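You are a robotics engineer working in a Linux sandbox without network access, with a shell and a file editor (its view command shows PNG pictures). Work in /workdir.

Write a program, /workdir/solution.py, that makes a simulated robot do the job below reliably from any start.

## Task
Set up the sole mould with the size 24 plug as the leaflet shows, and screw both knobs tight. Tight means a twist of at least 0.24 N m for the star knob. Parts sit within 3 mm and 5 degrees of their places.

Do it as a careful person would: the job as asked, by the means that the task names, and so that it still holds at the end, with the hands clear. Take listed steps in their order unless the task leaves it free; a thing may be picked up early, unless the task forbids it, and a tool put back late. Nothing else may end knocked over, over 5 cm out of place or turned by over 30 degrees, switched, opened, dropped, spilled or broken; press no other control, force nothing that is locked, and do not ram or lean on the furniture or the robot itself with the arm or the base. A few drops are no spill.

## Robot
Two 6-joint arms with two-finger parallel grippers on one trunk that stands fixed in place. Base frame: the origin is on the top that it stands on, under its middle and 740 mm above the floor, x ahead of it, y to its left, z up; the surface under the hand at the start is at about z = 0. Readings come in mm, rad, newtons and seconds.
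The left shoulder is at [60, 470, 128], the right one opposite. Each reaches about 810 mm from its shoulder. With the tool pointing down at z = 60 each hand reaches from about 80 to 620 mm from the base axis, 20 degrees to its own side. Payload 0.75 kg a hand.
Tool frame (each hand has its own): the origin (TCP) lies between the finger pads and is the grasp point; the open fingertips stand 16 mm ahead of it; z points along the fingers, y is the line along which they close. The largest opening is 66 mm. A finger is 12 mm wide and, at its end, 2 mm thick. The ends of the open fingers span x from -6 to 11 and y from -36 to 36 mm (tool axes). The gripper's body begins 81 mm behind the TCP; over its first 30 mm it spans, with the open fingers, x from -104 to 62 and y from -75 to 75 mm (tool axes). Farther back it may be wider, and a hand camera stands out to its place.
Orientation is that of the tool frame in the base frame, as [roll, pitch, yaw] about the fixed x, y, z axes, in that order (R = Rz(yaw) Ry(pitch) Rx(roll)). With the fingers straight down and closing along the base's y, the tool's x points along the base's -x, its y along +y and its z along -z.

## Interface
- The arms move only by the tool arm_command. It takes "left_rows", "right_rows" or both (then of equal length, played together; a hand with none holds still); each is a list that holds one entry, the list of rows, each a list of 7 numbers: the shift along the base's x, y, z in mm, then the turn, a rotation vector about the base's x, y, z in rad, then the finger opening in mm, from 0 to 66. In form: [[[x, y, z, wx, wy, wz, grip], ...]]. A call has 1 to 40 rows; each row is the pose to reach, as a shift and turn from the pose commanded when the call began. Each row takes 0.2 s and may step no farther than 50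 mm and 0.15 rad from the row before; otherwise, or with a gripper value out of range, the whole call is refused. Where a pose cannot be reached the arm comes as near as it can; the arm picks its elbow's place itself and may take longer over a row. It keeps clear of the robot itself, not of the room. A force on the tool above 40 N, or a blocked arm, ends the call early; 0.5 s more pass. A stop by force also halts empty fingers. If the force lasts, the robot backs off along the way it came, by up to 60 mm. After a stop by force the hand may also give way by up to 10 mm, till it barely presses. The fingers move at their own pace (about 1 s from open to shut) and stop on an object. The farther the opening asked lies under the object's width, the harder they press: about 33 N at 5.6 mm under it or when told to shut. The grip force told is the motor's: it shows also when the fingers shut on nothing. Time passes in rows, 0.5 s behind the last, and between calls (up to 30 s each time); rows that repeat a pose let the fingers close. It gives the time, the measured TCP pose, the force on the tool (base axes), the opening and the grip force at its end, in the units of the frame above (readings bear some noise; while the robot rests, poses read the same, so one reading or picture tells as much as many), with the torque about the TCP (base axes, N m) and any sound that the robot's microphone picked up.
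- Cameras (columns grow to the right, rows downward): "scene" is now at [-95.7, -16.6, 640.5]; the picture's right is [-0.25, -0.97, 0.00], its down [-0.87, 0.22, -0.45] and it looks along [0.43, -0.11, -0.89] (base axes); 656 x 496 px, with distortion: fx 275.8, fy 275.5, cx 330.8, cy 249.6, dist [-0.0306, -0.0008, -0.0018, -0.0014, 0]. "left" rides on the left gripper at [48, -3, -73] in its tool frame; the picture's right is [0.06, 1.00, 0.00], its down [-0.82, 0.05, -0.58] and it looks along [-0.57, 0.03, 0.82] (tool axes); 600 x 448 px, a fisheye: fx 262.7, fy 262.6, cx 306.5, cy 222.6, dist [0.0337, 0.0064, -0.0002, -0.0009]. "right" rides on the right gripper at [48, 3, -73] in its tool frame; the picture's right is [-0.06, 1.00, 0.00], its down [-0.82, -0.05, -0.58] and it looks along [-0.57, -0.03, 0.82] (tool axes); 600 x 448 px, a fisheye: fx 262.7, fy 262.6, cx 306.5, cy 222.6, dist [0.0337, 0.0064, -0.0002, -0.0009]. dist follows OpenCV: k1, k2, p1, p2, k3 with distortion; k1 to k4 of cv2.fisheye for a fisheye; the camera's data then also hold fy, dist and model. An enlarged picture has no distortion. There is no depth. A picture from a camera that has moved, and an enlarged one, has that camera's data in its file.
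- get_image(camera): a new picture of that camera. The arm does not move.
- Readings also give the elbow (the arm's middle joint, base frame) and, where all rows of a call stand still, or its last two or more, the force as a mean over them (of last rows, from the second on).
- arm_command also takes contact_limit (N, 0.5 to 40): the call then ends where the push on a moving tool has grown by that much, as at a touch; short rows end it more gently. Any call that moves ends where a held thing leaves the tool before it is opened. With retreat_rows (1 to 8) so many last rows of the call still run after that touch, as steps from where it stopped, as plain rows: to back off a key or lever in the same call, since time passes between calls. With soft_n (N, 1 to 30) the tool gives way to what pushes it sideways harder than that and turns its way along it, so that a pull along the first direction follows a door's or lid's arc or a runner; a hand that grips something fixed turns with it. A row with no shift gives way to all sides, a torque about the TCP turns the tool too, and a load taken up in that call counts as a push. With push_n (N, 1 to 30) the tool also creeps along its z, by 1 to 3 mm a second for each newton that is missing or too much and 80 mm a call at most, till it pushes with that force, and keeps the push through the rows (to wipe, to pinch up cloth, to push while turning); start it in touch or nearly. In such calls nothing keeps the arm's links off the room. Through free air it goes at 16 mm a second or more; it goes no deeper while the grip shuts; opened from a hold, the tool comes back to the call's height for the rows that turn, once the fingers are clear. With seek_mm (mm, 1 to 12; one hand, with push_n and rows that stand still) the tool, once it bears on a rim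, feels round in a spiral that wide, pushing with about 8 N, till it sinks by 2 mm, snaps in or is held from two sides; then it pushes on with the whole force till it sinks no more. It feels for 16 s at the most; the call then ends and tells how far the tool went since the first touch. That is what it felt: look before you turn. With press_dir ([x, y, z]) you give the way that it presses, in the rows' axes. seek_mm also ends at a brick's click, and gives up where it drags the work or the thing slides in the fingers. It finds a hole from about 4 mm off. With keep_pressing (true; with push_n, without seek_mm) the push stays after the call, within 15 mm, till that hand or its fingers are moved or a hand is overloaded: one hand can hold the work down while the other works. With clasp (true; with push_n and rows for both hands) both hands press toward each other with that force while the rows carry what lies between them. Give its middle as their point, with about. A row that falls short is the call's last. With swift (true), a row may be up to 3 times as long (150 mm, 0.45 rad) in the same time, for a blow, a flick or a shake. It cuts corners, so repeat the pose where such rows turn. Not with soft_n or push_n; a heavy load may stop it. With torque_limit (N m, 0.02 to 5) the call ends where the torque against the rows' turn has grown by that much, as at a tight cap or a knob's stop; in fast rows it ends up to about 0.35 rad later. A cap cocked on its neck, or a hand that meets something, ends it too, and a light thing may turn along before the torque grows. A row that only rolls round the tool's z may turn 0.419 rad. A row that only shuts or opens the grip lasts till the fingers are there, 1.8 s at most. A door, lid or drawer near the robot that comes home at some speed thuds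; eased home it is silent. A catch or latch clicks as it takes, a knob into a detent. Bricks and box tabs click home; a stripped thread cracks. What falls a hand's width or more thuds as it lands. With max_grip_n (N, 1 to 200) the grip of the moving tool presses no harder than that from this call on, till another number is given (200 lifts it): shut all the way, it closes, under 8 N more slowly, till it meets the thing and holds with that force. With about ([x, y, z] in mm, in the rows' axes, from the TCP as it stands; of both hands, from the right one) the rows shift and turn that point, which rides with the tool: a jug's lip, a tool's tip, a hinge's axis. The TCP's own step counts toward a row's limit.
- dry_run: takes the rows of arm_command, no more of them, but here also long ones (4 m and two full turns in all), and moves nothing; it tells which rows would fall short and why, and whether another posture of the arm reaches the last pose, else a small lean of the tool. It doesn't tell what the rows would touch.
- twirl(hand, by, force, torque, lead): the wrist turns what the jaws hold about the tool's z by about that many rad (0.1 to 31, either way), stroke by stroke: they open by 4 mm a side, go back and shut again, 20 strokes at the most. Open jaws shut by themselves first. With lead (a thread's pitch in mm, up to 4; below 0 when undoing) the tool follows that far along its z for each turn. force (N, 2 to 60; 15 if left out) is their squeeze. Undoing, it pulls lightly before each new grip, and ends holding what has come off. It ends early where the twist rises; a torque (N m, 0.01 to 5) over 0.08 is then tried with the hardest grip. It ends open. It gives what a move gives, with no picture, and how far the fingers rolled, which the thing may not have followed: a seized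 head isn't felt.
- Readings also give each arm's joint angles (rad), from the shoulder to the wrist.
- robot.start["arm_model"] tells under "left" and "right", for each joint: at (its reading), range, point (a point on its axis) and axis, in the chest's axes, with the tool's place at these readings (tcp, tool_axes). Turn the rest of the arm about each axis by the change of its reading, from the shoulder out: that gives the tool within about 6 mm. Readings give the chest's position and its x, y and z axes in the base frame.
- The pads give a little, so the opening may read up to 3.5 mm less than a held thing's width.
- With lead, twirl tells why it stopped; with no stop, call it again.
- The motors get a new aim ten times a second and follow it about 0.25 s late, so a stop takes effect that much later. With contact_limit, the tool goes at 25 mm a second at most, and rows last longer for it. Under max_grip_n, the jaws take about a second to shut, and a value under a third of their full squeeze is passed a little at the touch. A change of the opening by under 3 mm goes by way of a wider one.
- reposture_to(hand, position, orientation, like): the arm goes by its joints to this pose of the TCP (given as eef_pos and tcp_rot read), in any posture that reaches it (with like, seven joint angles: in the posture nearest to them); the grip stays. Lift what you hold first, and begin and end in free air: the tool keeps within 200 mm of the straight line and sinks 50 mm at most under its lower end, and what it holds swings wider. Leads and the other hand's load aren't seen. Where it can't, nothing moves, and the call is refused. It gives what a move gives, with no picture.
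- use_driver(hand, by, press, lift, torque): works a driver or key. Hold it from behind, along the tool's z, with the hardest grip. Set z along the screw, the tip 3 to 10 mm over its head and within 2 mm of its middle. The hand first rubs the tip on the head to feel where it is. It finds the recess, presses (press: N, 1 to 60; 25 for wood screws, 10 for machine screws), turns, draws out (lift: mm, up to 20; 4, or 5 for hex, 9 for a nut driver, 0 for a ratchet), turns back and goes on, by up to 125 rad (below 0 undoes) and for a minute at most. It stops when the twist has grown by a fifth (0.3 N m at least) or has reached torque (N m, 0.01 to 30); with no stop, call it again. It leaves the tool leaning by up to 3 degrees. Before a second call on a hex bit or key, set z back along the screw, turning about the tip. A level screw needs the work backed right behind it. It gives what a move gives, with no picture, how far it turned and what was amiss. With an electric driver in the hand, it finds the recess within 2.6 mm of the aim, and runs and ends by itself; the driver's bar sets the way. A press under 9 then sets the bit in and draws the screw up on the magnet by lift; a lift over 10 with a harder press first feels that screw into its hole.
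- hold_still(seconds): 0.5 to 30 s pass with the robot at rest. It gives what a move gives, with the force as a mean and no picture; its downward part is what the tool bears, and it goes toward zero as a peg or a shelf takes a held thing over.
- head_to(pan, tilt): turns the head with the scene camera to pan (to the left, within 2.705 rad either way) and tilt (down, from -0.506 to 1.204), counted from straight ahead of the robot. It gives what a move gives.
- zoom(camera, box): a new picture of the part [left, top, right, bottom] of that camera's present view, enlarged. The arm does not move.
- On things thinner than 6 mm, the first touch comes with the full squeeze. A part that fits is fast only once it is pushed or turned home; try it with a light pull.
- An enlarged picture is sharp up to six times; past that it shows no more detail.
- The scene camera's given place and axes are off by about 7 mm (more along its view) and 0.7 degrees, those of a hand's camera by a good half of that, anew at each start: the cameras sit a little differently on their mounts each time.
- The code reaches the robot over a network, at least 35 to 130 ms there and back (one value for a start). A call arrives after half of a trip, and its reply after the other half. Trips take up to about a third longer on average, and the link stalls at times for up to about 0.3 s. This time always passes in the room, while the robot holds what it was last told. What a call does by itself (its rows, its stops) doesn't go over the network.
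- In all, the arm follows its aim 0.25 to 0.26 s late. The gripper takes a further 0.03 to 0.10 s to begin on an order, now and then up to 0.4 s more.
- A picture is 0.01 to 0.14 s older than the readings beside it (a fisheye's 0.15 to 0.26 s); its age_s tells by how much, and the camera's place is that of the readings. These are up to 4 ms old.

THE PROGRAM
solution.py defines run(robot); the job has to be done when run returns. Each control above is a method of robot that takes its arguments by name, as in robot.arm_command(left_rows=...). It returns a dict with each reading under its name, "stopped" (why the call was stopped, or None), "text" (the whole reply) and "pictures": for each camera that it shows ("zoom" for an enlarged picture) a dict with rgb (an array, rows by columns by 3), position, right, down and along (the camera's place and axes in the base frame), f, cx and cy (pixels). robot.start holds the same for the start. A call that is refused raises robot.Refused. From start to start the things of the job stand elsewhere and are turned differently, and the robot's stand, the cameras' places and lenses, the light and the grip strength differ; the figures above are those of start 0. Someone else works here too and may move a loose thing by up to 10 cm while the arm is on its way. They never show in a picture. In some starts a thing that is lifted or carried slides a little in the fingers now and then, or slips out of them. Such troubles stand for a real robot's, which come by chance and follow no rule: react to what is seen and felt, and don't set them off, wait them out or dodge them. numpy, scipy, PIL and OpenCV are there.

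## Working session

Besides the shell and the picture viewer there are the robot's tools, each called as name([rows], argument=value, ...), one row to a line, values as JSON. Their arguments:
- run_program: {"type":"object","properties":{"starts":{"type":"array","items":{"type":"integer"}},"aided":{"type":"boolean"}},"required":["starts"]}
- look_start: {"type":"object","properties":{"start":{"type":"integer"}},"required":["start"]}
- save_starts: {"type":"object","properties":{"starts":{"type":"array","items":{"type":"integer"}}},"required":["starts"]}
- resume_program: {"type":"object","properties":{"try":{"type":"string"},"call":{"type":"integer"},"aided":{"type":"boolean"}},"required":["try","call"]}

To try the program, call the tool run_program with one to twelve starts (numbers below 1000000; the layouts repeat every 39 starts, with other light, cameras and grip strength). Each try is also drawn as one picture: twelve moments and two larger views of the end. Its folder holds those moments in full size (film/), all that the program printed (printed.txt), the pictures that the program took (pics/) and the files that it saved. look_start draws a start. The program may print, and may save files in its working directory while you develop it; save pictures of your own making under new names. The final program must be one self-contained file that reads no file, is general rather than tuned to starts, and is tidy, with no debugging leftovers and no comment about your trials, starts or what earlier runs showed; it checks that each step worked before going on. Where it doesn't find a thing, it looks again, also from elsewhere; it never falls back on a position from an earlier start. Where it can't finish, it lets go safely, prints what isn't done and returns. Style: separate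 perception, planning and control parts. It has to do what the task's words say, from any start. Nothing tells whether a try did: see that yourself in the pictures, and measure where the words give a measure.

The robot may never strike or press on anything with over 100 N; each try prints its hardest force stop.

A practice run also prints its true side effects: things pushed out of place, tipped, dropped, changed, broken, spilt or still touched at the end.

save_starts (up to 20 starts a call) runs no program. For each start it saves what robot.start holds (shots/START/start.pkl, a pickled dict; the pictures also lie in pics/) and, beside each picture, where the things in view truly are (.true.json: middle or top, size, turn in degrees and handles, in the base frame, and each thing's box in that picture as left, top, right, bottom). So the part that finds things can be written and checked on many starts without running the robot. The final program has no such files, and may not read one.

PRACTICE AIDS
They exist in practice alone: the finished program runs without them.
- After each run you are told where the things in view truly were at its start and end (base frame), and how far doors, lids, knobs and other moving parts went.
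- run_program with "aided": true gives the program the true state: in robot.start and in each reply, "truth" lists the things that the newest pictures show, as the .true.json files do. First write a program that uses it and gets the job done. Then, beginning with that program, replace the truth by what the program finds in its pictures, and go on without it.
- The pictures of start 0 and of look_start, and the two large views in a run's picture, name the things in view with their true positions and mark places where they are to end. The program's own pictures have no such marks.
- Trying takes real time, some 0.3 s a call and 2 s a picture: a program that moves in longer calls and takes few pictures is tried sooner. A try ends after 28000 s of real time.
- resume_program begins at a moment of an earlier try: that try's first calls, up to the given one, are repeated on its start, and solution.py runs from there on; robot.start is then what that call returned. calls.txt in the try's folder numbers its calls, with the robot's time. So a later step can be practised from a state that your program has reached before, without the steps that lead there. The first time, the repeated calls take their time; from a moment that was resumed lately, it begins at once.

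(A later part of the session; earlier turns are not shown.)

```bash
cd /workdir; cat src/30_camera.py src/35_fingers.py
```

```text
# ======================================================================================================
# Perception
# ======================================================================================================

class Picture:
    """One picture with its lens. Points are given in the camera's frame."""

    def __init__(self, data, scale=1.0):
        self.rgb = cv2.resize(np.ascontiguousarray(data["rgb"][..., :3]), None, None, scale, scale, cv2.INTER_AREA)
        self.size = np.array(self.rgb.shape[1::-1])
        self.focal = np.array([data["f"], data.get("fy", data["f"])]) * scale
        self.centre = (np.array([data["cx"], data["cy"]]) + 0.5) * scale - 0.5
        self.model, self.dist = data.get("model"), data.get("dist")
        axes = Rotation.from_matrix(np.array([data["right"], data["down"], data["along"]], float).T)
        self.reported = frame(axes.as_matrix(), data["position"])
        self.smooth = cv2.GaussianBlur(self.rgb.astype(np.float32), (0, 0), 0.7)
        self.usable = np.zeros(self.rgb.shape[:2], np.uint8)
        self.usable[3:-3, 3:-3] = 1

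    def pixels(self, points):
        x, y, z = np.moveaxis(np.asarray(points, float), -1, 0)
        k = self.dist
        if self.model == "fisheye":
            radius = np.hypot(x, y) + 1e-9
            angle = np.minimum(np.arctan2(radius, z), 1.7)
            scale = angle * np.polyval([k[3], k[2], k[1], k[0], 1], angle ** 2) / radius
            u, v = x * scale, y * scale
        else:
            u, v = x / np.maximum(z, 1e-3), y / np.maximum(z, 1e-3)
            if k is not None:
                r2 = np.minimum(u * u + v * v, 4.0)
                scale = np.polyval([k[4], k[1], k[0], 1], r2)
                u, v = (u * scale + 2 * k[2] * u * v + k[3] * (r2 + 2 * u * u),
                        v * scale + 2 * k[3] * u * v + k[2] * (r2 + 2 * v * v))
        return np.stack([u, v], -1) * self.focal + self.centre

    def gradient(self, points):
        """The pixels' derivative by the points, n x 2 x 3."""
        here = self.pixels(points)
        return np.stack([(self.pixels(points + step) - here) * 100 for step in np.eye(3) / 100], -1)

    def shows(self, pixels):
        cell = np.clip(np.rint(pixels), 0, self.size - 1).astype(int)
        return self.usable[cell[..., 1], cell[..., 0]] > 0

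    def leave_out(self, cover):
        self.usable[cv2.dilate(cover, np.ones((7, 7), np.uint8)) > 0] = 0

    def colours(self, pixels):
        pixels = np.asarray(pixels, np.float32)
        return cv2.remap(self.smooth, pixels[..., 0], pixels[..., 1], cv2.INTER_LINEAR,
                         borderMode=cv2.BORDER_REPLICATE)

    def contrast(self, pixels, normals, offsets):
        """The strength of an edge at each offset along each normal, against the brightness there."""
        line = pixels[:, None] + normals[:, None] * offsets[None, :, None]
        across, along = normals[:, None] * 0.7, np.c_[-normals[:, 1], normals[:, 0]][:, None]
        ahead = sum(self.colours(line + across + k * along) for k in (-1, 0, 1)) / 3
        behind = sum(self.colours(line - across + k * along) for k in (-1, 0, 1)) / 3
        step = norm(ahead - behind)
        return step, step / (40 + (ahead + behind).mean(-1) / 2)


class Belief:
    """A pose and its covariance, in the terms of nudged(). A search leaves the former pose in expected."""

    def __init__(self, pose, spread):
        self.pose = pose
        self.cov = np.diag(np.square(spread)) if np.ndim(spread) == 1 else spread
        self.expected = None

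    @property
    def place(self):
        return self.pose[:3, 3]


class Thing(Belief):
    def __init__(self, kind, pose, spread=np.zeros(6)):
        super().__init__(pose, spread)
        self.kind, self.shape = kind, SHAPES[kind]
        self.seated = self.tight = self.aloft = False
        self.rest, self.size = 0.0, None

    @property
    def middle(self):
        return carry(self.pose, middle_of(self.kind))

    def put_to_rest(self):
        """Notes which way an insert lies, and lays it exactly on the table if it seems to rest there."""
        tilt, axes = tilt_of(self.pose), self.pose[:3, :3]
        self.rest = round(tilt / (np.pi / 2)) * np.pi / 2
        axes = turn((self.rest - tilt) * unit(np.cross(UP, axes[:, 2]))) @ axes
        pose = shifted(grounded(self.kind, axes), self.middle * (1, 1, 0))
        self.aloft = abs(self.rest - tilt) > 0.09 or norm(carry(pose, middle_of(self.kind)) - self.middle) > 3
        if not self.aloft:
            self.pose = pose

    def free_spin(self, spread):
        """Allows for a turn about its own axis."""
        self.cov[3:, 3:] += spread ** 2 * np.outer(self.pose[:3, 2], self.pose[:3, 2])

    def unspin(self, reference):
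        """Moves the turn about its own axis, by which it differs from a pose, from its pose into its shape."""
        spin = flat(0, 0, yaw_of(inverse(reference) @ self.pose))
        self.pose = self.pose @ inverse(spin)
        self.shape = [Prism(prism.loops[0][0] @ spin[:2, :2].T, prism.bottom, prism.top, edges=prism.loops[0][2])
                      for prism in self.shape]


class View(Belief):
    """The pictures that one camera took from one pose."""

    def __init__(self, pictures, pose, spread=np.zeros(6)):
        super().__init__(pose, spread)
        self.pictures = pictures


def own_edges(shape, eye, spacing):
    """Rows of point, direction and weight along those edges of a shape that it does not hide itself."""
    rows = np.concatenate([prism.edge_points(eye, spacing) for prism in shape])
    for prism in shape:
        own = abs(prism.depth_at(rows[:, :3])) < 0.5
        rows = rows[~np.where(own, prism.hides(rows[:, :3], eye, -0.6), prism.hides(rows[:, :3], eye, 0.7))]
    return rows


class Trace:
    """The edge points of one thing that one picture should show."""

    def __init__(self, view, picture, thing, others):
        self.view, self.picture, self.thing = view, picture, thing
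        eye = carry(inverse(thing.pose), view.place)
        spacing = max(4 * norm(eye) / picture.focal[0], 3.0 if thing.kind in LARGE else 1.2)
        rows = own_edges(thing.shape, eye, spacing)
        rows = rows[picture.shows(picture.pixels(carry(inverse(view.pose) @ thing.pose, rows[:, :3])))]
        for other in others:
            if other is not thing and len(rows) and may_cover(other, thing, view.place):
                back = inverse(other.pose)
                for prism in other.shape:
                    rows = rows[~prism.hides(carry(back @ thing.pose, rows[:, :3]), carry(back, view.place), 0.7)]
        self.points, self.directions, self.weights = rows[:, :3], rows[:, 3:6], rows[:, 6]

    def project(self):
        """Sets the points' pixels, their edges' normals and the pixels' derivatives by the two poses."""
        world = carry(self.thing.pose, self.points)
        axes = self.view.pose[:3, :3]
        local = (world - self.view.place) @ axes
        self.pixels = self.picture.pixels(local)
        slope = self.picture.gradient(local) @ axes.T
        along = unit(np.einsum("nij,nj->ni", slope, self.directions @ self.thing.pose[:3, :3].T))
        self.normals = np.c_[along[:, 1], -along[:, 0]]
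        self.by_thing = np.concatenate([slope, np.cross((world - self.thing.place)[:, None], slope)], -1)
        self.by_view = -np.concatenate([slope, np.cross((world - self.view.place)[:, None], slope)], -1)

    def match(self, reach):
        """Finds for each point the most likely edge within reach pixels; returns its offset and weight."""
        offsets = np.arange(-np.ceil(reach) - 1, np.ceil(reach) + 1.1, 0.5)
        step, strength = self.picture.contrast(self.pixels, self.normals, offsets)
        peak = np.zeros(step.shape, bool)
        peak[:, 1:-1] = (step[:, 1:-1] >= step[:, :-2]) & (step[:, 1:-1] > step[:, 2:])
        merit = peak * np.sqrt(np.minimum(strength, 0.5)) * np.exp(-0.7 * (offsets / reach) ** 2)
        rows, best = np.arange(len(step)), np.clip(merit.argmax(1), 1, len(offsets) - 2)
        before, at, after = step[rows, best - 1], step[rows, best], step[rows, best + 1]
        offset = offsets[best] + np.clip(0.25 * (before - after) / np.minimum(before - 2 * at + after, -1e-6), -1, 1)
        return offset, peak[rows, best] * np.clip((strength[rows, best] - 0.03) / 0.1, 0, 1)


def may_cover(other, thing, eye):
    sight = unit(thing.place - eye)
    return norm(np.cross(other.place - eye, sight)) < RADIUS[other.kind] + RADIUS[thing.kind] + 40


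def may_show(view, picture, thing):
    middle = carry(inverse(view.pose), thing.place)
    radius = RADIUS[thing.kind] + 20
    if thing.kind == "leaflet" or middle[2] < -radius or (picture.model == "fisheye" and norm(middle) > 420 + radius):
        return False
    pixel = picture.pixels(middle)
    return middle[2] < 2 * radius or np.all(
        abs(pixel - picture.size / 2) < picture.size / 2 + 2 * radius * picture.focal / middle[2])


def silhouette(picture, camera, pose, prism):
    """The pixels that a prism covers."""
    cover = np.zeros_like(picture.usable)
    slices = []
    for height in np.linspace(prism.bottom, prism.top, 8):
        loops = [np.c_[loop[::2], np.full(len(loop[::2]), height)] for loop, _, _ in prism.loops]
        loops = [picture.pixels(carry(inverse(camera) @ pose, loop)) for loop in loops]
        slices.append([np.rint(np.clip(loop, -9000, 9000)).astype(np.int32) for loop in loops])
        cv2.fillPoly(cover, slices[-1], 1)
    if prism.radius < 20:
        cv2.fillConvexPoly(cover, cv2.convexHull(np.concatenate([loops[0] for loops in slices])), 1)
    return cover


def traces_of(views, things, others):
    traces = [Trace(view, picture, thing, others) for view in views for picture in view.pictures
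              for thing in things if may_show(view, picture, thing)]
    traces = [trace for trace in traces if len(trace.points) >= 6]
    for trace in traces:
        trace.project()
    return traces


def fit(views, things, others=(), reaches=(6, 4, 3, 2, 1.5, 1.5)):
    """Moves the views and things, as far as their covariances allow, till the edges meet the pictures."""
    free = [item for item in list(views) + list(things) if item.cov.any()]
    slot = {id(item): slice(6 * k, 6 * k + 6) for k, item in enumerate(free)}
    priors = [(item.pose if item.expected is None else item.expected,
               np.linalg.inv(item.cov + np.diag([1e-6] * 3 + [1e-10] * 3))) for item in free]
    for round_, reach in enumerate(reaches):
        if round_ % 3 == 0:
            traces = traces_of(views, things, list(things) + list(others))
        matrix, vector = np.zeros((6 * len(free),) * 2), np.zeros(6 * len(free))
        for item, (pose, information) in zip(free, priors):
            at = slot[id(item)]
            matrix[at, at] = information
            vector[at] = information @ difference(pose, item.pose)
        for trace in traces:
            trace.project()
            offset, weight = trace.match(reach)
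            # Neighbouring points share their errors, so a long trace counts for less per point.
            weight = weight * trace.weights / (1 + (offset / (0.4 * reach)) ** 2) / (0.3 + len(offset) / 200)
            parts = [(slot[id(item)], np.einsum("ni,nij->nj", trace.normals, slope))
                     for item, slope in ((trace.view, trace.by_view), (trace.thing, trace.by_thing))
                     if id(item) in slot]
            for at, rows in parts:
                vector[at] += rows.T @ (weight * offset)
                for other, columns in parts:
                    matrix[at, other] += rows.T @ (weight[:, None] * columns)
        cov = np.linalg.inv(matrix)
        for item in free:
            item.pose = nudged(item.pose, (cov @ vector)[slot[id(item)]])
    for item in free:
        item.cov, item.expected = cov[slot[id(item)], slot[id(item)]], None


def support(views, things, others=()):
    """The share of the things' visible edge points that lie on an edge, and how many are visible."""
    hits = total = count = 0
    for trace in traces_of(views, things, list(things) + list(others)):
        offset, weight = trace.match(2.0)
        hits += np.sum(trace.weights * weight * np.exp(-(offset / 1.5) ** 2))
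        total += trace.weights.sum()
        count += len(offset)
    return hits / max(total, 1), count


def sweep(traces, slopes, steps, reach=60):
    """Scores each row of steps by how well the traces meet edges when moved along their slopes."""
    offsets = np.arange(-reach, reach + 1.0)
    score = np.zeros(len(steps))
    total = 0
    for trace, slope in zip(traces, slopes):
        stride = max(1, len(trace.points) // 150)
        pixels, normals, weights = trace.pixels[::stride], trace.normals[::stride], trace.weights[::stride]
        strength = np.clip((trace.picture.contrast(pixels, normals, offsets)[1] - 0.03) / 0.15, 0, 1)
        strength = cv2.GaussianBlur(strength, (5, 1), 1.0)
        across = np.einsum("ni,nij->nj", normals, slope[::stride]) @ steps.T
        cell = np.clip(np.rint(across).astype(int) + reach, 0, 2 * reach)
        score += weights @ np.take_along_axis(strength, cell, 1)
        total += weights.sum()
    return score / max(total, 1)


def grid(*axes):
    return np.stack(np.meshgrid(*axes, indexing="ij"), -1).reshape(-1, len(axes))


# ---- The fingers as the hand's camera sees them, in the tool's frame; y counts outward from the pad. ----

FINGER_EDGES = [((7.35, -0.05, 16.0), (-2.3, -0.1, 16.0)),
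                ((-2.3, -0.1, 16.0), (-20.65, 5.0, -35.0)),
                ((7.35, 2.0, 16.0), (13.1, 13.9, -12.0))]
FINGER_HULLS = [[(7.4, 0, 16), (-2.3, 0, 16), (7.4, 2, 16), (15, 18, -21), (-28, 7, -56), (-28, 10, -81),
                 (12, 30, -40), (5, 12, -81)],
                [(13, 18, -19), (17, 20, -36), (17, 43, -36), (24, 45, -50), (26, 43, -70), (-20, 45, -81),
                 (0, 45, -30), (-22, 14, -81), (25, 25, -70)]]


def finger_points(points, opening, side):
    points = np.array(points, float)
    points[..., 1] = side * (points[..., 1] + opening / 2)
    return points


class FingerOutline:
    """Stands in for a prism: the straight edges that outline both fingertips."""

    def __init__(self, opening):
        rows = []
        for side in (-1, 1):
            for start, end in finger_points(FINGER_EDGES, opening, side):
                share = np.linspace(0.12, 0.9, 24)[:, None]
                rows.append(np.c_[start + share * (end - start), np.tile([*unit(end - start), 1.0], (24, 1))])
        self.rows = np.concatenate(rows)

    def edge_points(self, eye, spacing):
        return self.rows

    def depth_at(self, points):
        return np.zeros(len(points))

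    def hides(self, points, eye, margin):
        return np.zeros(len(points), bool)


def mask_rim(picture):
    """Leaves out the dark corners of a fisheye picture."""
    if picture.model == "fisheye":
        columns, rows = np.meshgrid(np.arange(picture.size[0]), np.arange(picture.size[1]))
        picture.usable[np.hypot(columns - picture.centre[0], rows - picture.centre[1]) > 1.1 * picture.focal[0]] = 0


def mask_fingers(picture, mount, opening):
    cover = np.zeros_like(picture.usable)
    for side in (-1, 1):
        for hull in FINGER_HULLS:
            corners = carry(inverse(mount), finger_points(hull, opening, side))
            corners = corners[:, None, None] + np.linspace(0, 1, 7)[:, None] * (corners - corners[:, None])[:, :, None]
            corners = corners.reshape(-1, 3)
            pixels = picture.pixels(corners[corners[:, 2] > (-99 if picture.model == "fisheye" else 8)])
            cv2.fillConvexPoly(cover, cv2.convexHull(np.rint(pixels).astype(np.int32)), 1)
    picture.leave_out(cover)


def find_mount(pictures, nominal, opening):
    """Where the camera truly sits in the tool's frame, from the fingertips in its pictures."""
    fingers = Thing("plug", frame())
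    fingers.shape = [FingerOutline(opening)]
    axes = nominal[:3, :3]
    spread = np.zeros((6, 6))
    spread[:3, :3] = axes @ np.diag([4.0, 4.0, 8.0]) ** 2 @ axes.T
    spread[3:, 3:] = np.eye(3) * 0.005 ** 2
    view = View(pictures, nominal, spread)
    for size in (1.0, 0.3):
        traces = traces_of([view], [fingers], ())
        steps = size * grid(np.arange(-9, 9.1, 0.6), np.arange(-9, 9.1, 0.6), np.arange(-15, 15.1, 1.0)) @ axes.T
        score = sweep(traces, [trace.by_view[..., :3] for trace in traces], steps, reach=90)
        view.pose = shifted(view.pose, steps[score.argmax()])
    fit([view], [fingers])
    return view.pose, support([view], [fingers])[0]
```

```bash
cd /workdir; cat src/33_search.py src/38_calibration.py src/45_eye.py
```

```text
# ---- Searching ----

RANDOM = np.random.default_rng(0)


def edge_field(colours):
    """Each pixel's edge as a vector at twice the angle of its normal, of length one where the edge is clear."""
    dx, dy = cv2.Sobel(colours, cv2.CV_32F, 1, 0) / 8, cv2.Sobel(colours, cv2.CV_32F, 0, 1) / 8
    field = np.dstack([(dx * dx - dy * dy).sum(-1), 2 * (dx * dy).sum(-1)])
    size = norm(field)
    strength = np.clip((np.sqrt(size) / (40 + colours.mean(-1)) - 0.015) / 0.07, 0, 1)
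    return field * (strength / (size + 1e-6))[..., None]


def doubled(normals):
    x, y = np.moveaxis(normals, -1, 0)
    return np.stack([x * x - y * y, 2 * x * y], -1)


def align(item, view, things, others=(), widen=1.0):
    """Tries many poses of the view or of one thing, spread by its covariance, and moves it to the best."""
    picture = view.pictures[0]
    field = edge_field(picture.smooth) * picture.usable[..., None]
    item.expected = item.pose
    for cov in (item.cov * widen ** 2, item.cov * widen ** 2 / 16):
        traces = traces_of([View([picture], view.pose)], things, list(things) + list(others))
        if not traces:
            return
        pixels, normals, weights, slopes = (
            np.concatenate([getattr(trace, name) for trace in traces])
            for name in ("pixels", "normals", "weights", "by_view" if item is view else "by_thing"))
        chosen = RANDOM.choice(len(pixels), min(len(pixels), 200), replace=False)
        pixels, slopes = pixels[chosen], slopes[chosen].reshape(-1, 6)
        wanted = doubled(normals[chosen]) * weights[chosen, None] / weights[chosen].sum()
        information = np.linalg.inv(cov + np.diag([1e-4] * 3 + [1e-8] * 3))
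        leverage = slopes.T @ slopes / len(chosen)
        stray = np.sqrt(np.trace(leverage @ cov))
        steps = RANDOM.multivariate_normal(np.zeros(6), cov * 1.3, int(np.clip(20 * stray ** 2, 500, 20000)))
        for blur in np.geomspace(np.clip(stray / 8, 1, 5), 0.8, 4):
            blurred = cv2.GaussianBlur(field, (0, 0), blur)
            at = (pixels + (steps @ slopes.T).reshape(len(steps), -1, 2)).astype(np.float32)
            score = cv2.remap(blurred, at, None, cv2.INTER_LINEAR).reshape(len(steps), -1) @ wanted.ravel()
            score -= 0.003 * np.sum(steps @ information * steps, 1)
            best = steps[np.argsort(-score)[:len(steps) // 40]]
            scatter = np.linalg.inv(4 * information + 4 * leverage / blur ** 2)
            steps = np.r_[best, np.repeat(best, 19, 0)
                          + RANDOM.multivariate_normal(np.zeros(6), scatter, 19 * len(best))]
        item.pose = nudged(item.pose, best[0])


HUES = {"heel": (27, 14), "toe": (212, 20), "plug": (50, 18), "knob": (0, 14)}
TABLE_TINT = np.array([0.78, 1.0, 0.92])


def likeness(colours, kind, table):
    """How well the colours suit a kind of thing, from 0 to 1, in the light that gives the table its colour."""
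    colours = (colours * TABLE_TINT / table).astype(np.float32)
    hue, saturation, value = np.moveaxis(cv2.cvtColor(colours, cv2.COLOR_RGB2HSV), -1, 0)
    if kind in HUES:
        middle, width = HUES[kind]
        return np.clip(2.5 - 2 * abs(wrapped(hue - middle, 360)) / width, 0, 1) * np.clip(saturation / 0.1 - 1.5, 0, 1)
    green = (colours[..., 1] - (colours[..., 0] + colours[..., 2]) / 2) / (value + 0.02)
    if kind == "table":
        return np.clip(green / 0.04 - 1, 0, 1) * np.clip(value / 0.1 - 3, 0, 1) * (abs(hue - 155) < 50)
    darkest = {"leaflet": 1.25, "waist": 0.8}.get(kind, 0.3)
    return np.clip(2.4 - green / 0.05, 0, 1) * np.clip(4 - saturation / 0.1, 0, 1) * np.clip((value - darkest) / 0.2, 0, 1)


def template(prism, yaw, cell, half):
    """The outline's edges and, as a third layer, its inside against the ground around it."""
    steps = cell * np.arange(-half, half + 1)
    depth = prism.depth_at(np.dstack(np.meshgrid(steps, steps)) @ about_z(yaw)[:2, :2])
    band = np.exp(-0.5 * (depth / (0.7 * cell)) ** 2)
    edges = doubled(unit(np.dstack(np.gradient(depth)[::-1]))) * band[..., None] / band.sum()
    inside, around = depth > 1, (depth < -2) & (depth > -9)
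    return np.dstack([edges, 0.6 * (inside / inside.sum() - around / around.sum())]).astype(np.float32)


def plane_pixels(view, picture, xs, ys, height):
    points = np.dstack([*np.meshgrid(xs, ys), np.full((len(ys), len(xs)), height)])
    return picture.pixels(carry(inverse(view.pose), points))


def locate(view, picture, kind, middle, reach, cell, table=None, level=0.0, turns=(0, np.pi), apart=25.0):
    """Yields poses of an upright thing within reach of middle and within a range of turns, the best first."""
    prism = SHAPES[kind][0]
    half = int((prism.radius + 9) / cell)
    xs, ys = (centre + cell * np.arange(-count - half, count + half + 1)
              for centre, count in zip(middle, (np.broadcast_to(reach, 2) / cell).astype(int)))
    pixels = plane_pixels(view, picture, xs, ys, level + prism.top)
    colours = picture.colours(pixels)
    layers = np.dstack([edge_field(colours), 0 * colours[..., 0] if table is None else likeness(colours, kind, table)])
    layers = (layers * picture.shows(pixels)[..., None]).astype(np.float32)
    span = min(turns[1], PERIOD.get(kind, 2 * np.pi) / 2)
    yaws = turns[0] + np.linspace(-span, span, int(np.ceil(span * prism.radius / cell)) + 1)
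    best, which = np.full((len(ys) - 2 * half, len(xs) - 2 * half), -1, np.float32), 0
    for k, yaw in enumerate(yaws):
        score = cv2.matchTemplate(layers, template(prism, yaw, cell, half), cv2.TM_CCORR)
        best, which = np.maximum(best, score), np.where(score > best, k, which)
    while best.max() > 0.15:
        row, column = np.unravel_index(best.argmax(), best.shape)
        yield flat(xs[column + half], ys[row + half], yaws[which[row, column]], level), float(best.max())
        cv2.circle(best, (int(column), int(row)), int(apart / cell), 0, -1)


PAINTS = {"plug": ("plug",), "knob": ("knob", "plug"), "heel": ("heel",), "toe": ("toe",), "waist": ("metal",)}
WARM = ("plug", "knob", "heel", "tin")


def paint_match(view, picture, thing, tints):
    """How well a small part covers the patches of its colours, from 0 to 1."""
    labels = np.full(picture.usable.shape, -1)
    eye = carry(inverse(thing.pose), view.place)
    for k, prism in sorted(enumerate(thing.shape), key=lambda pair: -abs(eye[2] - (pair[1].top + pair[1].bottom) / 2)):
        labels[silhouette(picture, view.pose, thing.pose, prism) > 0] = k
    labels[picture.usable == 0] = -1
    common = sum(tint[labels == k].sum() for k, tint in enumerate(tints))
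    return common / (np.sum(labels >= 0) + sum(tint.sum() for tint in tints) - common + 1)


def tints_of(view, picture, kind, table, others):
    """Where the picture shows the colours of a small part, apart from other things that have them too."""
    free = picture.usable.copy()
    for other in others:
        if other.kind in (WARM if kind in WARM else LARGE * (kind == "waist")) and may_show(view, picture, other):
            for prism in other.shape:
                free[cv2.dilate(silhouette(picture, view.pose, other.pose, prism), None) > 0] = 0
    return [likeness(picture.smooth, paint, table) * free for paint in PAINTS[kind]]


def match_rests(view, kind, middle, level, table, others):
    """Tries all ways that a plug or knob may lie near a point of an enlarged picture.

    Returns the best score, up to 2, and the thing lying that way.
    """
    picture, results = view.pictures[0], []
    tints = tints_of(view, picture, kind, table, others)
    rows, columns = np.indices(picture.usable.shape)
    pixel, reach = picture.pixels(carry(inverse(view.pose), middle)), picture.focal[0] / norm(middle - view.place)
    for _ in range(4):
        near = np.hypot(columns - pixel[0], rows - pixel[1]) < 1.6 * RADIUS[kind] * reach
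        weights = sum(tints) * near + 1e-9 * near
        pixel = np.array([np.sum(columns * weights), np.sum(rows * weights)]) / max(weights.sum(), 1e-9)
    ray = view.pose[:3, :3] @ np.r_[(pixel - picture.centre) / picture.focal, 1]

    def match(thing):
        align(thing, view, [thing], others)
        fit([view], [thing], others, reaches=(4, 3, 2, 1.5))
        return support([view], [thing], others)[0] + paint_match(view, picture, thing, [tint * near for tint in tints])

    def match_spins(knob):
        start, tries = knob.pose, []
        for spin in (-0.35, 0.0, 0.35):
            knob.pose = start @ flat(0, 0, spin)
            knob.cov = np.diag(np.square([1.0, 1.0, 0.7 + 3 * knob.aloft, 0.04, 0.04, 0.06]))
            knob.free_spin(0.15)
            tries.append((match(knob), knob.pose))
        score, knob.pose = max(tries, key=lambda result: result[0])
        knob.unspin(start)
        return score

    for rest in RESTS[kind]:
        on_side = np.sin(rest) > 0.1
        period = PERIOD[kind] if not on_side else np.pi if kind == "plug" else 2 * np.pi
        height = level + carry(resting(kind, rest), middle_of(kind))[2]
        x, y, _ = view.place + ray * (height - view.place[2]) / ray[2]
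        for heading in np.arange(0, max(period, 0.1) - 0.01, np.pi / 6):
            thing = Thing(kind, flat(x, y, heading, level) @ resting(kind, rest))
            thing.rest, thing.aloft = rest, level > 3
            thing.cov = lying(2.0, 0.2) + thing.aloft * np.diag(np.square([2, 2, 5, 0.1, 0.1, 0]))
            score = match(thing)
            if on_side and kind == "knob" and score > 0.9:
                score = match_spins(thing)
            results.append((score, thing))
    DEBUG and log("  rests", kind, [(round(float(s), 2), round(t.rest, 1), round(np.degrees(np.arctan2(t.pose[1, 2], t.pose[0, 2])))) for s, t in sorted(results, key=lambda r: -r[0])[:5]])
    return max(results, key=lambda result: result[0])


def attitudes(view, kind, middle, tint):
    """Rough poses of an insert near a point of an enlarged picture, in any attitude but for FLIP; the best first."""
    picture, back = view.pictures[0], inverse(view.pose)
    depth = carry(back, middle)[2]
    scale = 24 * depth / (RADIUS[kind] * picture.focal[0])
    colours, usable = (cv2.resize(layers.astype(np.float32), None, None, scale, scale, cv2.INTER_AREA)
                       for layers in (np.dstack([picture.smooth, 100 * tint]), picture.usable))
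    field = cv2.GaussianBlur(edge_field(colours) * usable[..., None], (0, 0), 1.2)
    shifts = grid(*[np.arange(-20, 21, 2.0)] * 2)
    edges, results = {}, []
    for tilt, spin in product(np.linspace(0, np.pi / 2, 7), np.arange(28) * np.pi / 14):
        for heading in np.linspace(0, 2 * np.pi, max(1, round(26 * np.sin(tilt))), endpoint=False):
            axes = about_z(heading) @ about_y(tilt) @ about_z(spin)
            pose = frame(axes, middle - axes @ middle_of(kind))
            eye = carry(inverse(pose), view.place)
            cell = tuple(np.rint(6 * unit(eye - middle_of(kind))))
            rows = edges[cell] = edges[cell] if cell in edges else own_edges(SHAPES[kind], eye, 3.5)
            pixels, ahead = (picture.pixels(carry(back @ pose, rows[:, :3] + step * rows[:, 3:6])) for step in (0, 0.1))
            wanted = -doubled(unit(ahead - pixels)) * rows[:, 6:] / (rows[:, 6].sum() + 40)
            at = ((pixels + 0.5) * scale - 0.5 + shifts[:, None]).astype(np.float32)
            scores = cv2.remap(field, at, None, cv2.INTER_LINEAR).reshape(len(shifts), -1) @ wanted.ravel()
            shift = view.pose[:3, :2] @ shifts[scores.argmax()] * depth / (scale * picture.focal[0])
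            results.append((scores.max() * (1.1 if tilt == 0 else 1), shifted(pose, shift)))
    return [pose for _, pose in sorted(results, key=lambda result: -result[0])]


def tread(view, insert):
    """How much more the face that is in view shows the chevrons of a tread than their mirror image."""
    picture, (x, y) = view.pictures[0], np.meshgrid(np.arange(-45, 45, 0.3), np.arange(-30, 30, 0.3))
    height = INSERT_HEIGHT * (carry(inverse(insert.pose), view.place)[2] > INSERT_HEIGHT / 2)

    def lines(slope):
        face = np.dstack([x - slope * abs(y), y, np.full(x.shape, height)])
        pixels = picture.pixels(carry(inverse(view.pose) @ insert.pose, face))
        light = np.log(10 + picture.colours(pixels).mean(-1))
        inside = (insert.shape[0].depth_at(face) > 4) & picture.shows(pixels)
        return np.sum(cv2.blur((light - cv2.GaussianBlur(light, (9, 1), 0)) * inside, (1, 25)) ** 2) + 1e-9

    return lines(CHEVRON) / lines(-CHEVRON)


def match_attitudes(view, kind, middle, table, others):
    """Tries all ways that an insert may lie near a point of an enlarged picture.

    Returns the share of its edges that were met, and the thing lying that way.
    """
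    picture, ray = view.pictures[0], unit(middle - view.place)
    tint = tints_of(view, picture, kind, table, others)[0]

    def match(pose, spread):
        thing = Thing(kind, pose, spread * np.array([2, 2, 2, 0.1, 0.1, 0.1]))
        thing.cov[:3, :3] += (8 * spread) ** 2 * np.outer(ray, ray)
        align(thing, view, [thing])
        fit([view], [thing], reaches=(4, 3, 2, 2, 1.5, 1.5))
        share = support([view], [thing])[0]
        return share + paint_match(view, picture, thing, [tint]) / 2, share, thing

    def best(results):
        return max(results, key=lambda result: result[0])

    rough = []
    for pose in attitudes(view, kind, middle, tint):
        if len(rough) < 24 and all(norm(difference(pose, other) * (1, 1, 1, 30, 30, 30)) > 9 for other in rough):
            rough.append(pose)
    results = [match(pose, 1.0) for pose in rough]
    DEBUG and log("  attitudes", kind, [(round(float(a), 2), round(float(b), 2), round(float(tilt_of(t.pose)), 1)) for a, b, t in sorted(results, key=lambda r: -r[0])[:6]])
    pose = best(results)[2].pose
    faces = [best(match(start, spread) for spread in (0.3, 0.6, 1.2)) for start in (pose, pose @ FLIP)]
    faces.sort(key=lambda face: -carry(inverse(face[2].pose), view.place)[2])
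    DEBUG and log("  faces", [(round(float(a), 3), round(float(b), 3), round(float(tilt_of(t.pose)), 2)) for a, b, t in faces], "tread %.2f" % tread(view, faces[0][2]))
    return (best(faces) if kind == "waist" else faces[int(tread(view, faces[0][2]) < 1.6)])[1:]


def read_plug(view, picture, plug):
    """How well the plug's top matches each size's digits, and by how much these are turned on it."""
    steps = np.arange(-8.6, 8.61, 0.2)
    face = np.dstack([*np.meshgrid(steps, steps), np.full((len(steps),) * 2, plug.shape[0].top)])
    light = np.log(10 + picture.colours(picture.pixels(carry(inverse(view.pose) @ plug.pose, face)))[..., :2].mean(-1))
    ink = cv2.morphologyEx(light, cv2.MORPH_BLACKHAT, cv2.getStructuringElement(cv2.MORPH_ELLIPSE, (13, 13)))
    ink = np.minimum(ink, np.percentile(ink, 95)) * (norm(face[..., :2]) < 7.2)

    def match(size, angle):
        stamp = np.zeros((71, 71), np.uint8)
        strokes = [np.rint((np.array(DIGITS[digit]) @ about_z(angle)[:2, :2].T * 5 + 35) * 16).astype(np.int32)
                   for digit in divmod(size, 10)]
        cv2.polylines(stamp, strokes, False, 255, 3, cv2.LINE_AA, 4)
        stamp = cv2.GaussianBlur(stamp.astype(np.float32), (0, 0), 1.3)
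        return cv2.matchTemplate(ink, stamp, cv2.TM_CCOEFF_NORMED).max()

    results = {}
    for size in PLUG_SIZES:
        rough = max((match(size, angle), angle) for angle in np.radians(np.arange(0, 360, 4)))[1]
        angles = np.radians(np.arange(-7, 8))
        matches = [match(size, rough + angle) for angle in angles]
        curve = np.polyfit(angles, matches, 2)
        results[size] = max(matches), rough + np.clip(-curve[1] / (2 * min(curve[0], -1e-6)), -0.07, 0.07)
    return results


# ---- Where the hands truly are ----

class Calibration:
    """Learns from the hand camera's sightings how the true tool pose differs from the one that is read.

    The unknowns: an offset for each joint, the sag of shoulder, elbow and wrist, the place and turn of
    the arm's foot, the lengths of the links, and a small shift and turn of the tool.
    """

    SPREAD = np.array([0.02, 0.015, 0.02, 0.06, 0.06, 0.05] + [0.015, 0.015, 0.01] + [10, 10, 1.5, 0.003, 0.003, 0.015]
                      + [1.5, 1.5, 1.5, 1.5] + [0.7, 0.3, 0.7, 0.005, 0.005, 0.005])
    PLAY = np.array([0.0015, 0.001, 0.0015, 0.003, 0.003, 0.004])

    def __init__(self, arm):
        self.arm = arm
        self.values = np.zeros(len(self.SPREAD))
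        self.cov = np.diag(self.SPREAD ** 2)
        self.seen_at, self.remainder = np.zeros(6), np.zeros(6)

    def model(self, joints):
        """The true tool pose, its derivative by the unknowns and that by the joints."""
        pose, points, axes = self.arm.chain(joints)
        masses = ((points[1] + points[2]) / 2, (points[2] + points[3]) / 2, points[3] + 100 * pose[:3, 2])
        loads = [sum(axes[k] @ np.cross(mass - points[k], -UP) for mass in masses[first:]) / scale
                 for k, first, scale in ((1, 0, 1000), (2, 1, 450), (4, 2, 100))]
        sag = np.eye(6)[:, [1, 2, 4]] * loads
        pose, points, axes = self.arm.chain(joints + self.values[:6] + sag @ self.values[6:9])
        by_joints = np.r_[np.cross(axes, pose[:3, 3] - points).T, axes.T]
        foot = np.eye(6)
        foot[:3, 3:] = np.cross(np.eye(3), pose[:3, 3] - self.arm.shoulder).T
        links = np.zeros((6, 4))
        links[:3] = np.array([unit(points[2] - points[1]), axes[3], axes[1], pose[:3, 2]]).T
        rigid = np.c_[foot, links, np.kron(np.eye(2), pose[:3, :3])]
        return nudged(pose, rigid @ self.values[9:]), np.c_[by_joints, by_joints @ sag, rigid], by_joints

    def pose(self, joints):
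        """The true tool pose; near the last sighting it holds what the model could not explain there."""
        return nudged(self.model(joints)[0], np.exp(-np.sum((joints - self.seen_at) ** 2) / 0.2) * self.remainder)

    def rough_joints(self, pose):
        return self.arm.joints(shifted(pose, -self.values[9:12])) - self.values[:6]

    def believe(self, joints):
        pose, slope, by_joints = self.model(joints)
        return Belief(pose, slope @ self.cov @ slope.T + (by_joints * self.PLAY ** 2) @ by_joints.T)

    def learn(self, joints, seen):
        """Takes in what a picture made of believe(joints)."""
        before = self.believe(joints)
        gain = self.cov @ self.model(joints)[1].T @ np.linalg.inv(before.cov)
        self.values = self.values + gain @ difference(seen.pose, before.pose)
        self.cov = self.cov - gain @ (before.cov - seen.cov) @ gain.T + np.diag((0.015 * self.SPREAD) ** 2)
        self.seen_at, self.remainder = joints, difference(seen.pose, self.model(joints)[0])


def moved_by(belief, offset):
    """The belief about a frame that rides on the given one."""
    pose = belief.pose @ offset
    lever = np.eye(6)
    lever[:3, 3:] = np.cross(np.eye(3), pose[:3, 3] - belief.place).T
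    return Belief(pose, lever @ belief.cov @ lever.T)


# ---- The hands' cameras ----

def tool_reading(reply, side):
    return frame(Rotation.from_euler("xyz", reply[side + "_tcp_rot"]).as_matrix(), reply[side + "_eef_pos"])


def measure(view, thing, others=()):
    """Searches a thing's pose within its covariance, or wider; returns the share of its edges that were met."""
    before, cov, tries = thing.pose, thing.cov, []
    for widen in (1, 2.5, 5):
        thing.pose, thing.cov = before, cov * widen ** 2
        align(thing, view, [thing], others)
        fit([view], [thing], others, reaches=(3, 2, 2, 1.5, 1.5))
        tries.append((support([view], [thing], others)[0], thing.pose))
        if tries[-1][0] > 0.66:
            break
    share, pose = max(tries, key=lambda result: result[0] + 0.05 * (result is tries[0]))
    thing.pose = pose if share > 0.45 else before
    return share


def refind(view, thing, others):
    """Searches more widely for a part that may have been nudged; returns the share of its edges, if it is clear."""
    trial = Thing(thing.kind, thing.pose, lying(1.5, 0.03))
    trial.shape = thing.shape
    share = measure(view, trial, [other for other in others if other is not thing])
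    DEBUG and log("  refind", thing.kind, round(share, 2), (difference(trial.pose, thing.pose) * [1, 1, 1, 57, 57, 57]).round(1))
    if share < 0.8:
        return 0.0
    thing.pose = trial.pose
    return share


class Eye:
    """A hand's camera: tells where the hand, what it holds and the things around it truly are."""

    def __init__(self, robot, side, calibration):
        self.robot, self.side, self.calibration = robot, side, calibration
        self.nominal = inverse(tool_reading(robot.start, side)) @ Picture(robot.start["pictures"][side]).reported
        self.mount = None

    def find_mount(self, opening):
        """Measures the camera's place against the open fingers; tells whether their edges were clear."""
        sight = Sight(self.robot, self.side)
        sight.pose = self.nominal
        picture = sight.enlarge(np.array([2.5, 0, 8]), 50)
        mount, share = find_mount([picture], self.nominal, opening)
        DEBUG and log("mount", self.side, round(share, 2), difference(mount, self.nominal)[:3].round(1))
        if share > 0.6:
            self.mount = mount
        return share > 0.6

    def take(self, joints, opening, focus=None):
        """Pictures from where the calibration puts the camera; focus is a ball to enlarge."""
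        sight = Sight(self.robot, self.side)
        sight.joints = joints
        sight.pose = self.calibration.pose(joints) @ self.mount
        sight.pictures += [picture for picture in [focus and sight.enlarge(*focus, 0.4)] if picture]
        for picture in sight.pictures:
            mask_fingers(picture, self.mount, opening)
        return sight

    def measure_held(self, sight, held):
        """Refines the pose of a held thing in the tool's frame, and hides it from further use of the pictures."""
        share = measure(View(sight.pictures, self.mount), held)
        for picture in sight.pictures:
            for prism in held.shape:
                picture.leave_out(silhouette(picture, self.mount, held.pose, prism))
        return share

    def settle(self, sight, things, others=()):
        """Finds the camera's true pose from the things in view, and moves those a little that may have shifted.

        Returns for each thing the share of its edges that were met; nothing if the view made no sense.
        """
        poses, covs, known = [thing.pose for thing in things], [thing.cov for thing in things], self.calibration.cov
        for widen in (1, 1, 3, 8):
            self.calibration.cov = known if widen == 1 else known + np.diag((0.03 * widen * Calibration.SPREAD) ** 2)
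            prior = moved_by(self.calibration.believe(sight.joints), self.mount)
            sight.pose, sight.cov = prior.pose, prior.cov
            align(sight, sight, things, others, widen=1.3)
            fit([sight], things, others, reaches=(4, 3, 2, 2, 1.5, 1.5))
            shares = {thing: support([sight], [thing], [*things, *others]) for thing in things}
            met = sum(count for share, count in shares.values() if share > 0.55)
            shown = sum(count for _, count in shares.values())
            DEBUG and log("  settle", widen, (difference(sight.pose, prior.pose) * [1, 1, 1, 57, 57, 57]).round(1),
                            " ".join("%s %.2f/%d" % (t.kind, s, c) for t, (s, c) in shares.items() if c > 15))
            sound = met >= max(30, 0.4 * shown)
            for thing, pose, cov in zip(things, poses, covs):
                if not sound or shares[thing][0] < 0.55:
                    thing.pose, thing.cov = pose, cov
            if sound:
                self.calibration.learn(sight.joints, moved_by(sight, inverse(self.mount)))
                for thing, (share, count) in shares.items():
                    if share < 0.7 and count > 40 and thing.kind in GRIPS and thing.kind not in LARGE:
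                        shares[thing] = max(share, refind(View(sight.pictures, sight.pose), thing, [*things, *others])), count
                return {thing: share if count >= 12 else 0.0 for thing, (share, count) in shares.items()}
            if shown < 30:
                break
        self.calibration.cov = known
        sight.pose = self.calibration.pose(sight.joints) @ self.mount
        return {}
```

```bash
cd /workdir; for s in 34 35 36 43 50 22; do echo "== $s"; grep -h "stroke\|tight at" runs/053_start$s/log.txt | cut -c1-130; done | head -120; grep -il "crack" runs/053*/calls.txt runs/053*/printed.txt; head -5 runs/053_start34/calls.txt | cut -c1-200
```

```text
== 34
 648   stroke from 7.3 turned 4.93 True [0.04] 34.5 4.8
 658   stroke from 6.4 turned 5.23 True [0.06] 34.5 2.6
 668   stroke from 5.3 turned 5.25 True [0.06] 34.5 6.3
 678   stroke from 4.3 turned 5.24 True [0.08] 34.5 5.0
 688   stroke from 3.5 turned 5.25 True [-0.01] 34.5 2.8
 698   stroke from 2.6 turned 5.24 True [0.06] 34.5 4.7
 708   stroke from 1.5 turned 5.23 True [0.07] 34.5 2.9
 729   stroke from 0.4 turned 1.48 False [-0.22  0.21  0.24  0.33  0.41  0.39  0.34  0.31  0.21  0.31  0.46  0.45] 33.6 -2.9
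 732   tight at 0.21897005957647764
 794   stroke from 7.5 turned 4.97 True [0.03] 34.5 3.3
 804   stroke from 6.9 turned 5.22 True [0.05] 34.5 3.9
 814   stroke from 5.7 turned 5.24 True [0.01] 34.5 4.1
 824   stroke from 4.6 turned 5.24 True [0.06] 34.5 0.7
 834   stroke from 3.4 turned 5.24 True [0.04] 34.5 4.6
 844   stroke from 2.1 turned 5.26 True [0.06] 34.5 3.1
 866   stroke from 1.1 turned 5.48 False [-0.15  0.19  0.24  0.33  0.34  0.39  0.39  0.38  0.31  0.25  0.37  0.46  0.42] 33.6 2.3
 869   tight at 0.3757739916664349
== 35
 515   stroke from 7.8 turned 4.92 True [0.01] 34.4 7.4
 525   stroke from 6.6 turned 5.24 True [0.01] 34.4 4.0
 535   stroke from 5.7 turned 5.23 True [0.03] 34.4 4.7
 545   stroke from 4.6 turned 5.25 True [0.04] 34.4 5.8
 555   stroke from 3.5 turned 5.23 True [0.07] 34.4 5.5
 565   stroke from 2.5 turned 5.23 True [0.05] 34.4 5.5
 581   stroke from 1.5 turned 4.76 False [-0.17  0.16  0.25  0.35  0.36  0.51  0.44] 34.4 -2.8
 584   tight at 0.5319648951111233
 651   stroke from 7.7 turned 4.92 True [0.02] 34.4 3.1
 661   stroke from 6.6 turned 5.25 True [0.08] 34.4 1.0
 671   stroke from 5.5 turned 5.24 True [0.02] 34.4 5.2
 681   stroke from 4.4 turned 5.23 True [0.] 34.4 2.3
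 691   stroke from 3.3 turned 5.23 True [0.03] 34.4 4.3
 701   stroke from 2.1 turned 5.25 True [0.03] 34.4 2.9
 711   stroke from 1.1 turned 5.22 True [0.] 34.4 6.4
 727   stroke from 0.0 turned 1.33 False [-0.2   0.25  0.32  0.32  0.41  0.49  0.49] 34.4 0.4
 730   tight at -0.05544569048961989
== 36
 485   stroke from 7.9 turned 4.96 True [0.02] 34.5 2.0
 495   stroke from 6.7 turned 5.23 True [0.05] 34.5 3.2
 505   stroke from 5.8 turned 5.24 True [0.] 34.5 2.7
 515   stroke from 4.7 turned 5.24 True [0.04] 34.5 3.4
 525   stroke from 3.7 turned 5.24 True [0.03] 34.5 2.4
 535   stroke from 2.6 turned 5.23 True [0.06] 34.5 5.8
 551   stroke from 1.6 turned 4.75 False [-0.19  0.25  0.23  0.31  0.34  0.47  0.43] 34.5 -0.8
 554   tight at 0.6092604165729725
 618   stroke from 7.2 turned 4.92 True [0.03] 34.5 5.9
 628   stroke from 5.9 turned 5.24 True [0.05] 34.5 4.1
 638   stroke from 4.7 turned 5.25 True [-0.] 34.5 3.6
 648   stroke from 3.7 turned 5.23 True [0.07] 34.5 4.3
 658   stroke from 2.6 turned 5.25 True [0.09] 34.5 3.1
 668   stroke from 1.5 turned 5.24 True [0.08] 34.5 2.5
 684   stroke from 0.3 turned 2.90 False [-0.2   0.13  0.29  0.34  0.41  0.47  0.47] 34.5 -0.8
 687   tight at 0.39983428649087926
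== 43
 514   stroke from 7.4 turned 4.92 True [0.07] 34.5 3.5
 524   stroke from 6.4 turned 5.26 True [0.05] 34.5 3.3
 534   stroke from 5.4 turned 5.23 True [0.02] 34.5 2.7
 544   stroke from 4.3 turned 5.25 True [0.06] 34.5 5.5
 554   stroke from 3.2 turned 5.23 True [0.05] 34.5 6.0
 564   stroke from 2.3 turned 5.26 True [0.05] 34.5 4.8
 574   stroke from 1.2 turned 5.23 True [0.04] 34.5 3.1
 590   stroke from 0.0 turned 1.38 False [-0.19  0.13  0.23  0.33  0.36  0.46  0.46] 34.5 2.3
 593   tight at -0.39586971878787125
 732   stroke from 8.1 turned 4.95 True [0.02] 34.5 4.1
 742   stroke from 7.0 turned 5.23 True [0.05] 34.5 8.4
 752   stroke from 6.0 turned 5.25 True [0.02] 34.5 3.5
 762   stroke from 4.9 turned 5.23 True [0.05] 34.5 4.9
 772   stroke from 3.8 turned 5.22 True [0.05] 34.5 2.7
 782   stroke from 2.9 turned 5.25 True [0.02] 34.5 2.2
 792   stroke from 1.9 turned 5.24 True [0.02] 34.5 2.4
 808   stroke from 0.8 turned 0.39 False [-0.18  0.22  0.22  0.31  0.41  0.45  0.42] 34.5 -0.5
 811   tight at 0.90107896061145
== 50
 574   stroke from 7.6 turned 5.04 True [0.05] 34.2 3.5
 584   stroke from 6.6 turned 5.25 True [0.06] 34.2 7.0
 594   stroke from 5.3 turned 5.23 True [0.04] 34.2 1.5
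 604   stroke from 4.3 turned 5.23 True [0.05] 34.2 5.1
 614   stroke from 3.2 turned 5.24 True [0.05] 34.2 3.5
 624   stroke from 2.3 turned 5.24 True [0.04] 34.2 2.6
 634   stroke from 1.1 turned 5.25 True [-0.] 34.2 3.3
 651   stroke from 0.0 turned 1.35 False [-0.12  0.19  0.25  0.31  0.35  0.39  0.52  0.52] 34.2 -4.4
 654   tight at 0.004592425854333726
 759   stroke from 8.2 turned 4.95 True [0.11] 34.2 3.2
 769   stroke from 7.0 turned 5.23 True [0.07] 34.2 7.3
 779   stroke from 6.0 turned 5.25 True [0.07] 34.2 7.4
 789   stroke from 5.0 turned 5.23 True [0.07] 34.2 3.4
 799   stroke from 4.0 turned 5.23 True [0.03] 34.2 6.0
 809   stroke from 2.8 turned 5.24 True [0.02] 34.2 6.0
 819   stroke from 1.9 turned 5.24 True [0.03] 34.2 -0.6
 837   stroke from 0.8 turned 0.53 False [-0.22  0.11  0.23  0.26  0.39  0.46  0.42  0.5   0.51] 34.2 -3.8
 840   tight at 0.9009290523569362
== 22
 617   stroke from 7.8 turned 4.94 True [0.09] 34.2 1.4
 627   stroke from 7.0 turned 5.22 True [0.05] 34.2 4.3
 637   stroke from 5.9 turned 5.25 True [0.04] 34.2 2.2
 647   stroke from 4.8 turned 5.23 True [0.07] 34.2 1.3
 657   stroke from 3.7 turned 5.25 True [0.01] 34.2 2.7
 667   stroke from 2.6 turned 5.24 True [0.03] 34.2 4.7
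 677   stroke from 1.4 turned 5.22 True [0.05] 34.2 2.4
 693   stroke from 0.3 turned 1.20 False [-0.18  0.22  0.24  0.32  0.42  0.44  0.43] 34.2 2.9
 696   tight at 0.16914766931176217
 946   stroke from 8.2 turned 4.92 True [0.03] 34.2 3.0
 956   stroke from 7.4 turned 5.24 True [0.04] 34.2 2.3
 966   stroke from 6.3 turned 5.24 True [0.03] 34.2 8.6
 976   stroke from 5.3 turned 5.23 True [0.02] 34.2 0.2
 986   stroke from 4.2 turned 5.24 True [0.04] 34.2 0.5
 996   stroke from 3.1 turned 5.24 True [0.05] 34.2 9.0
1006   stroke from 2.2 turned 5.24 True [0.01] 34.2 1.9
1022   stroke from 1.1 turned 1.00 False [-0.25  0.13  0.29  0.36  0.39  0.56  0.57] 34.2 1.4
1025   tight at 0.40720813839377
1 0.1 s dry_run
2 1.9 s arm_command
3 2.1 s dry_run
4 5.2 s arm_command
5 6.4 s head_to
```

```bash
cd /workdir; cat dev/ed.py; cat src/01_debug.py; grep -n "DEBUG" src/*.py | grep -v "^\S* *DEBUG and" | cut -c1-150; awk 'length>120 && !/DEBUG and/ {print FILENAME":"FNR": "length}' src/*.py; python3 -c "import pyflakes" 2>&1; python3 -c "import pycodestyle" 2>&1; python3 --version
```

```text
def between(f,a,b,new):
    f="/workdir/src/"+f;s=open(f).read();i=s.index(a);j=s.index(b,i) if b else len(s);open(f,"w").write(s[:i]+new+s[j:])
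def sub(f,a,b,n=1):
    f='/workdir/src/'+f;s=open(f).read(); assert s.count(a)>=1,(f,a); open(f,'w').write(s.replace(a,b) if n==0 else s.replace(a,b,n))
DEBUG = True
log = print
src/01_debug.py:1:DEBUG = True
src/20_shapes.py:86: 124
src/33_search.py:66: 123
src/40_scene.py:38: 126
src/45_eye.py:96: 126
src/50_plan.py:140: 123
src/50_plan.py:228: 124
src/50_plan.py:242: 123
src/50_plan.py:272: 127
src/80_job.py:25: 130
src/80_job.py:93: 123
src/80_job.py:319: 148
src/80_job.py:322: 121
src/80_job.py:383: 126
src/80_job.py:420: 124
src/80_job.py:422: 162
src/80_job.py:467: 123
Traceback (most recent call last):
  File "<string>", line 1, in <module>
    import pyflakes
ModuleNotFoundError: No module named 'pyflakes'
Traceback (most recent call last):
  File "<string>", line 1, in <module>
    import pycodestyle
ModuleNotFoundError: No module named 'pycodestyle'
Python 3.13.15
```

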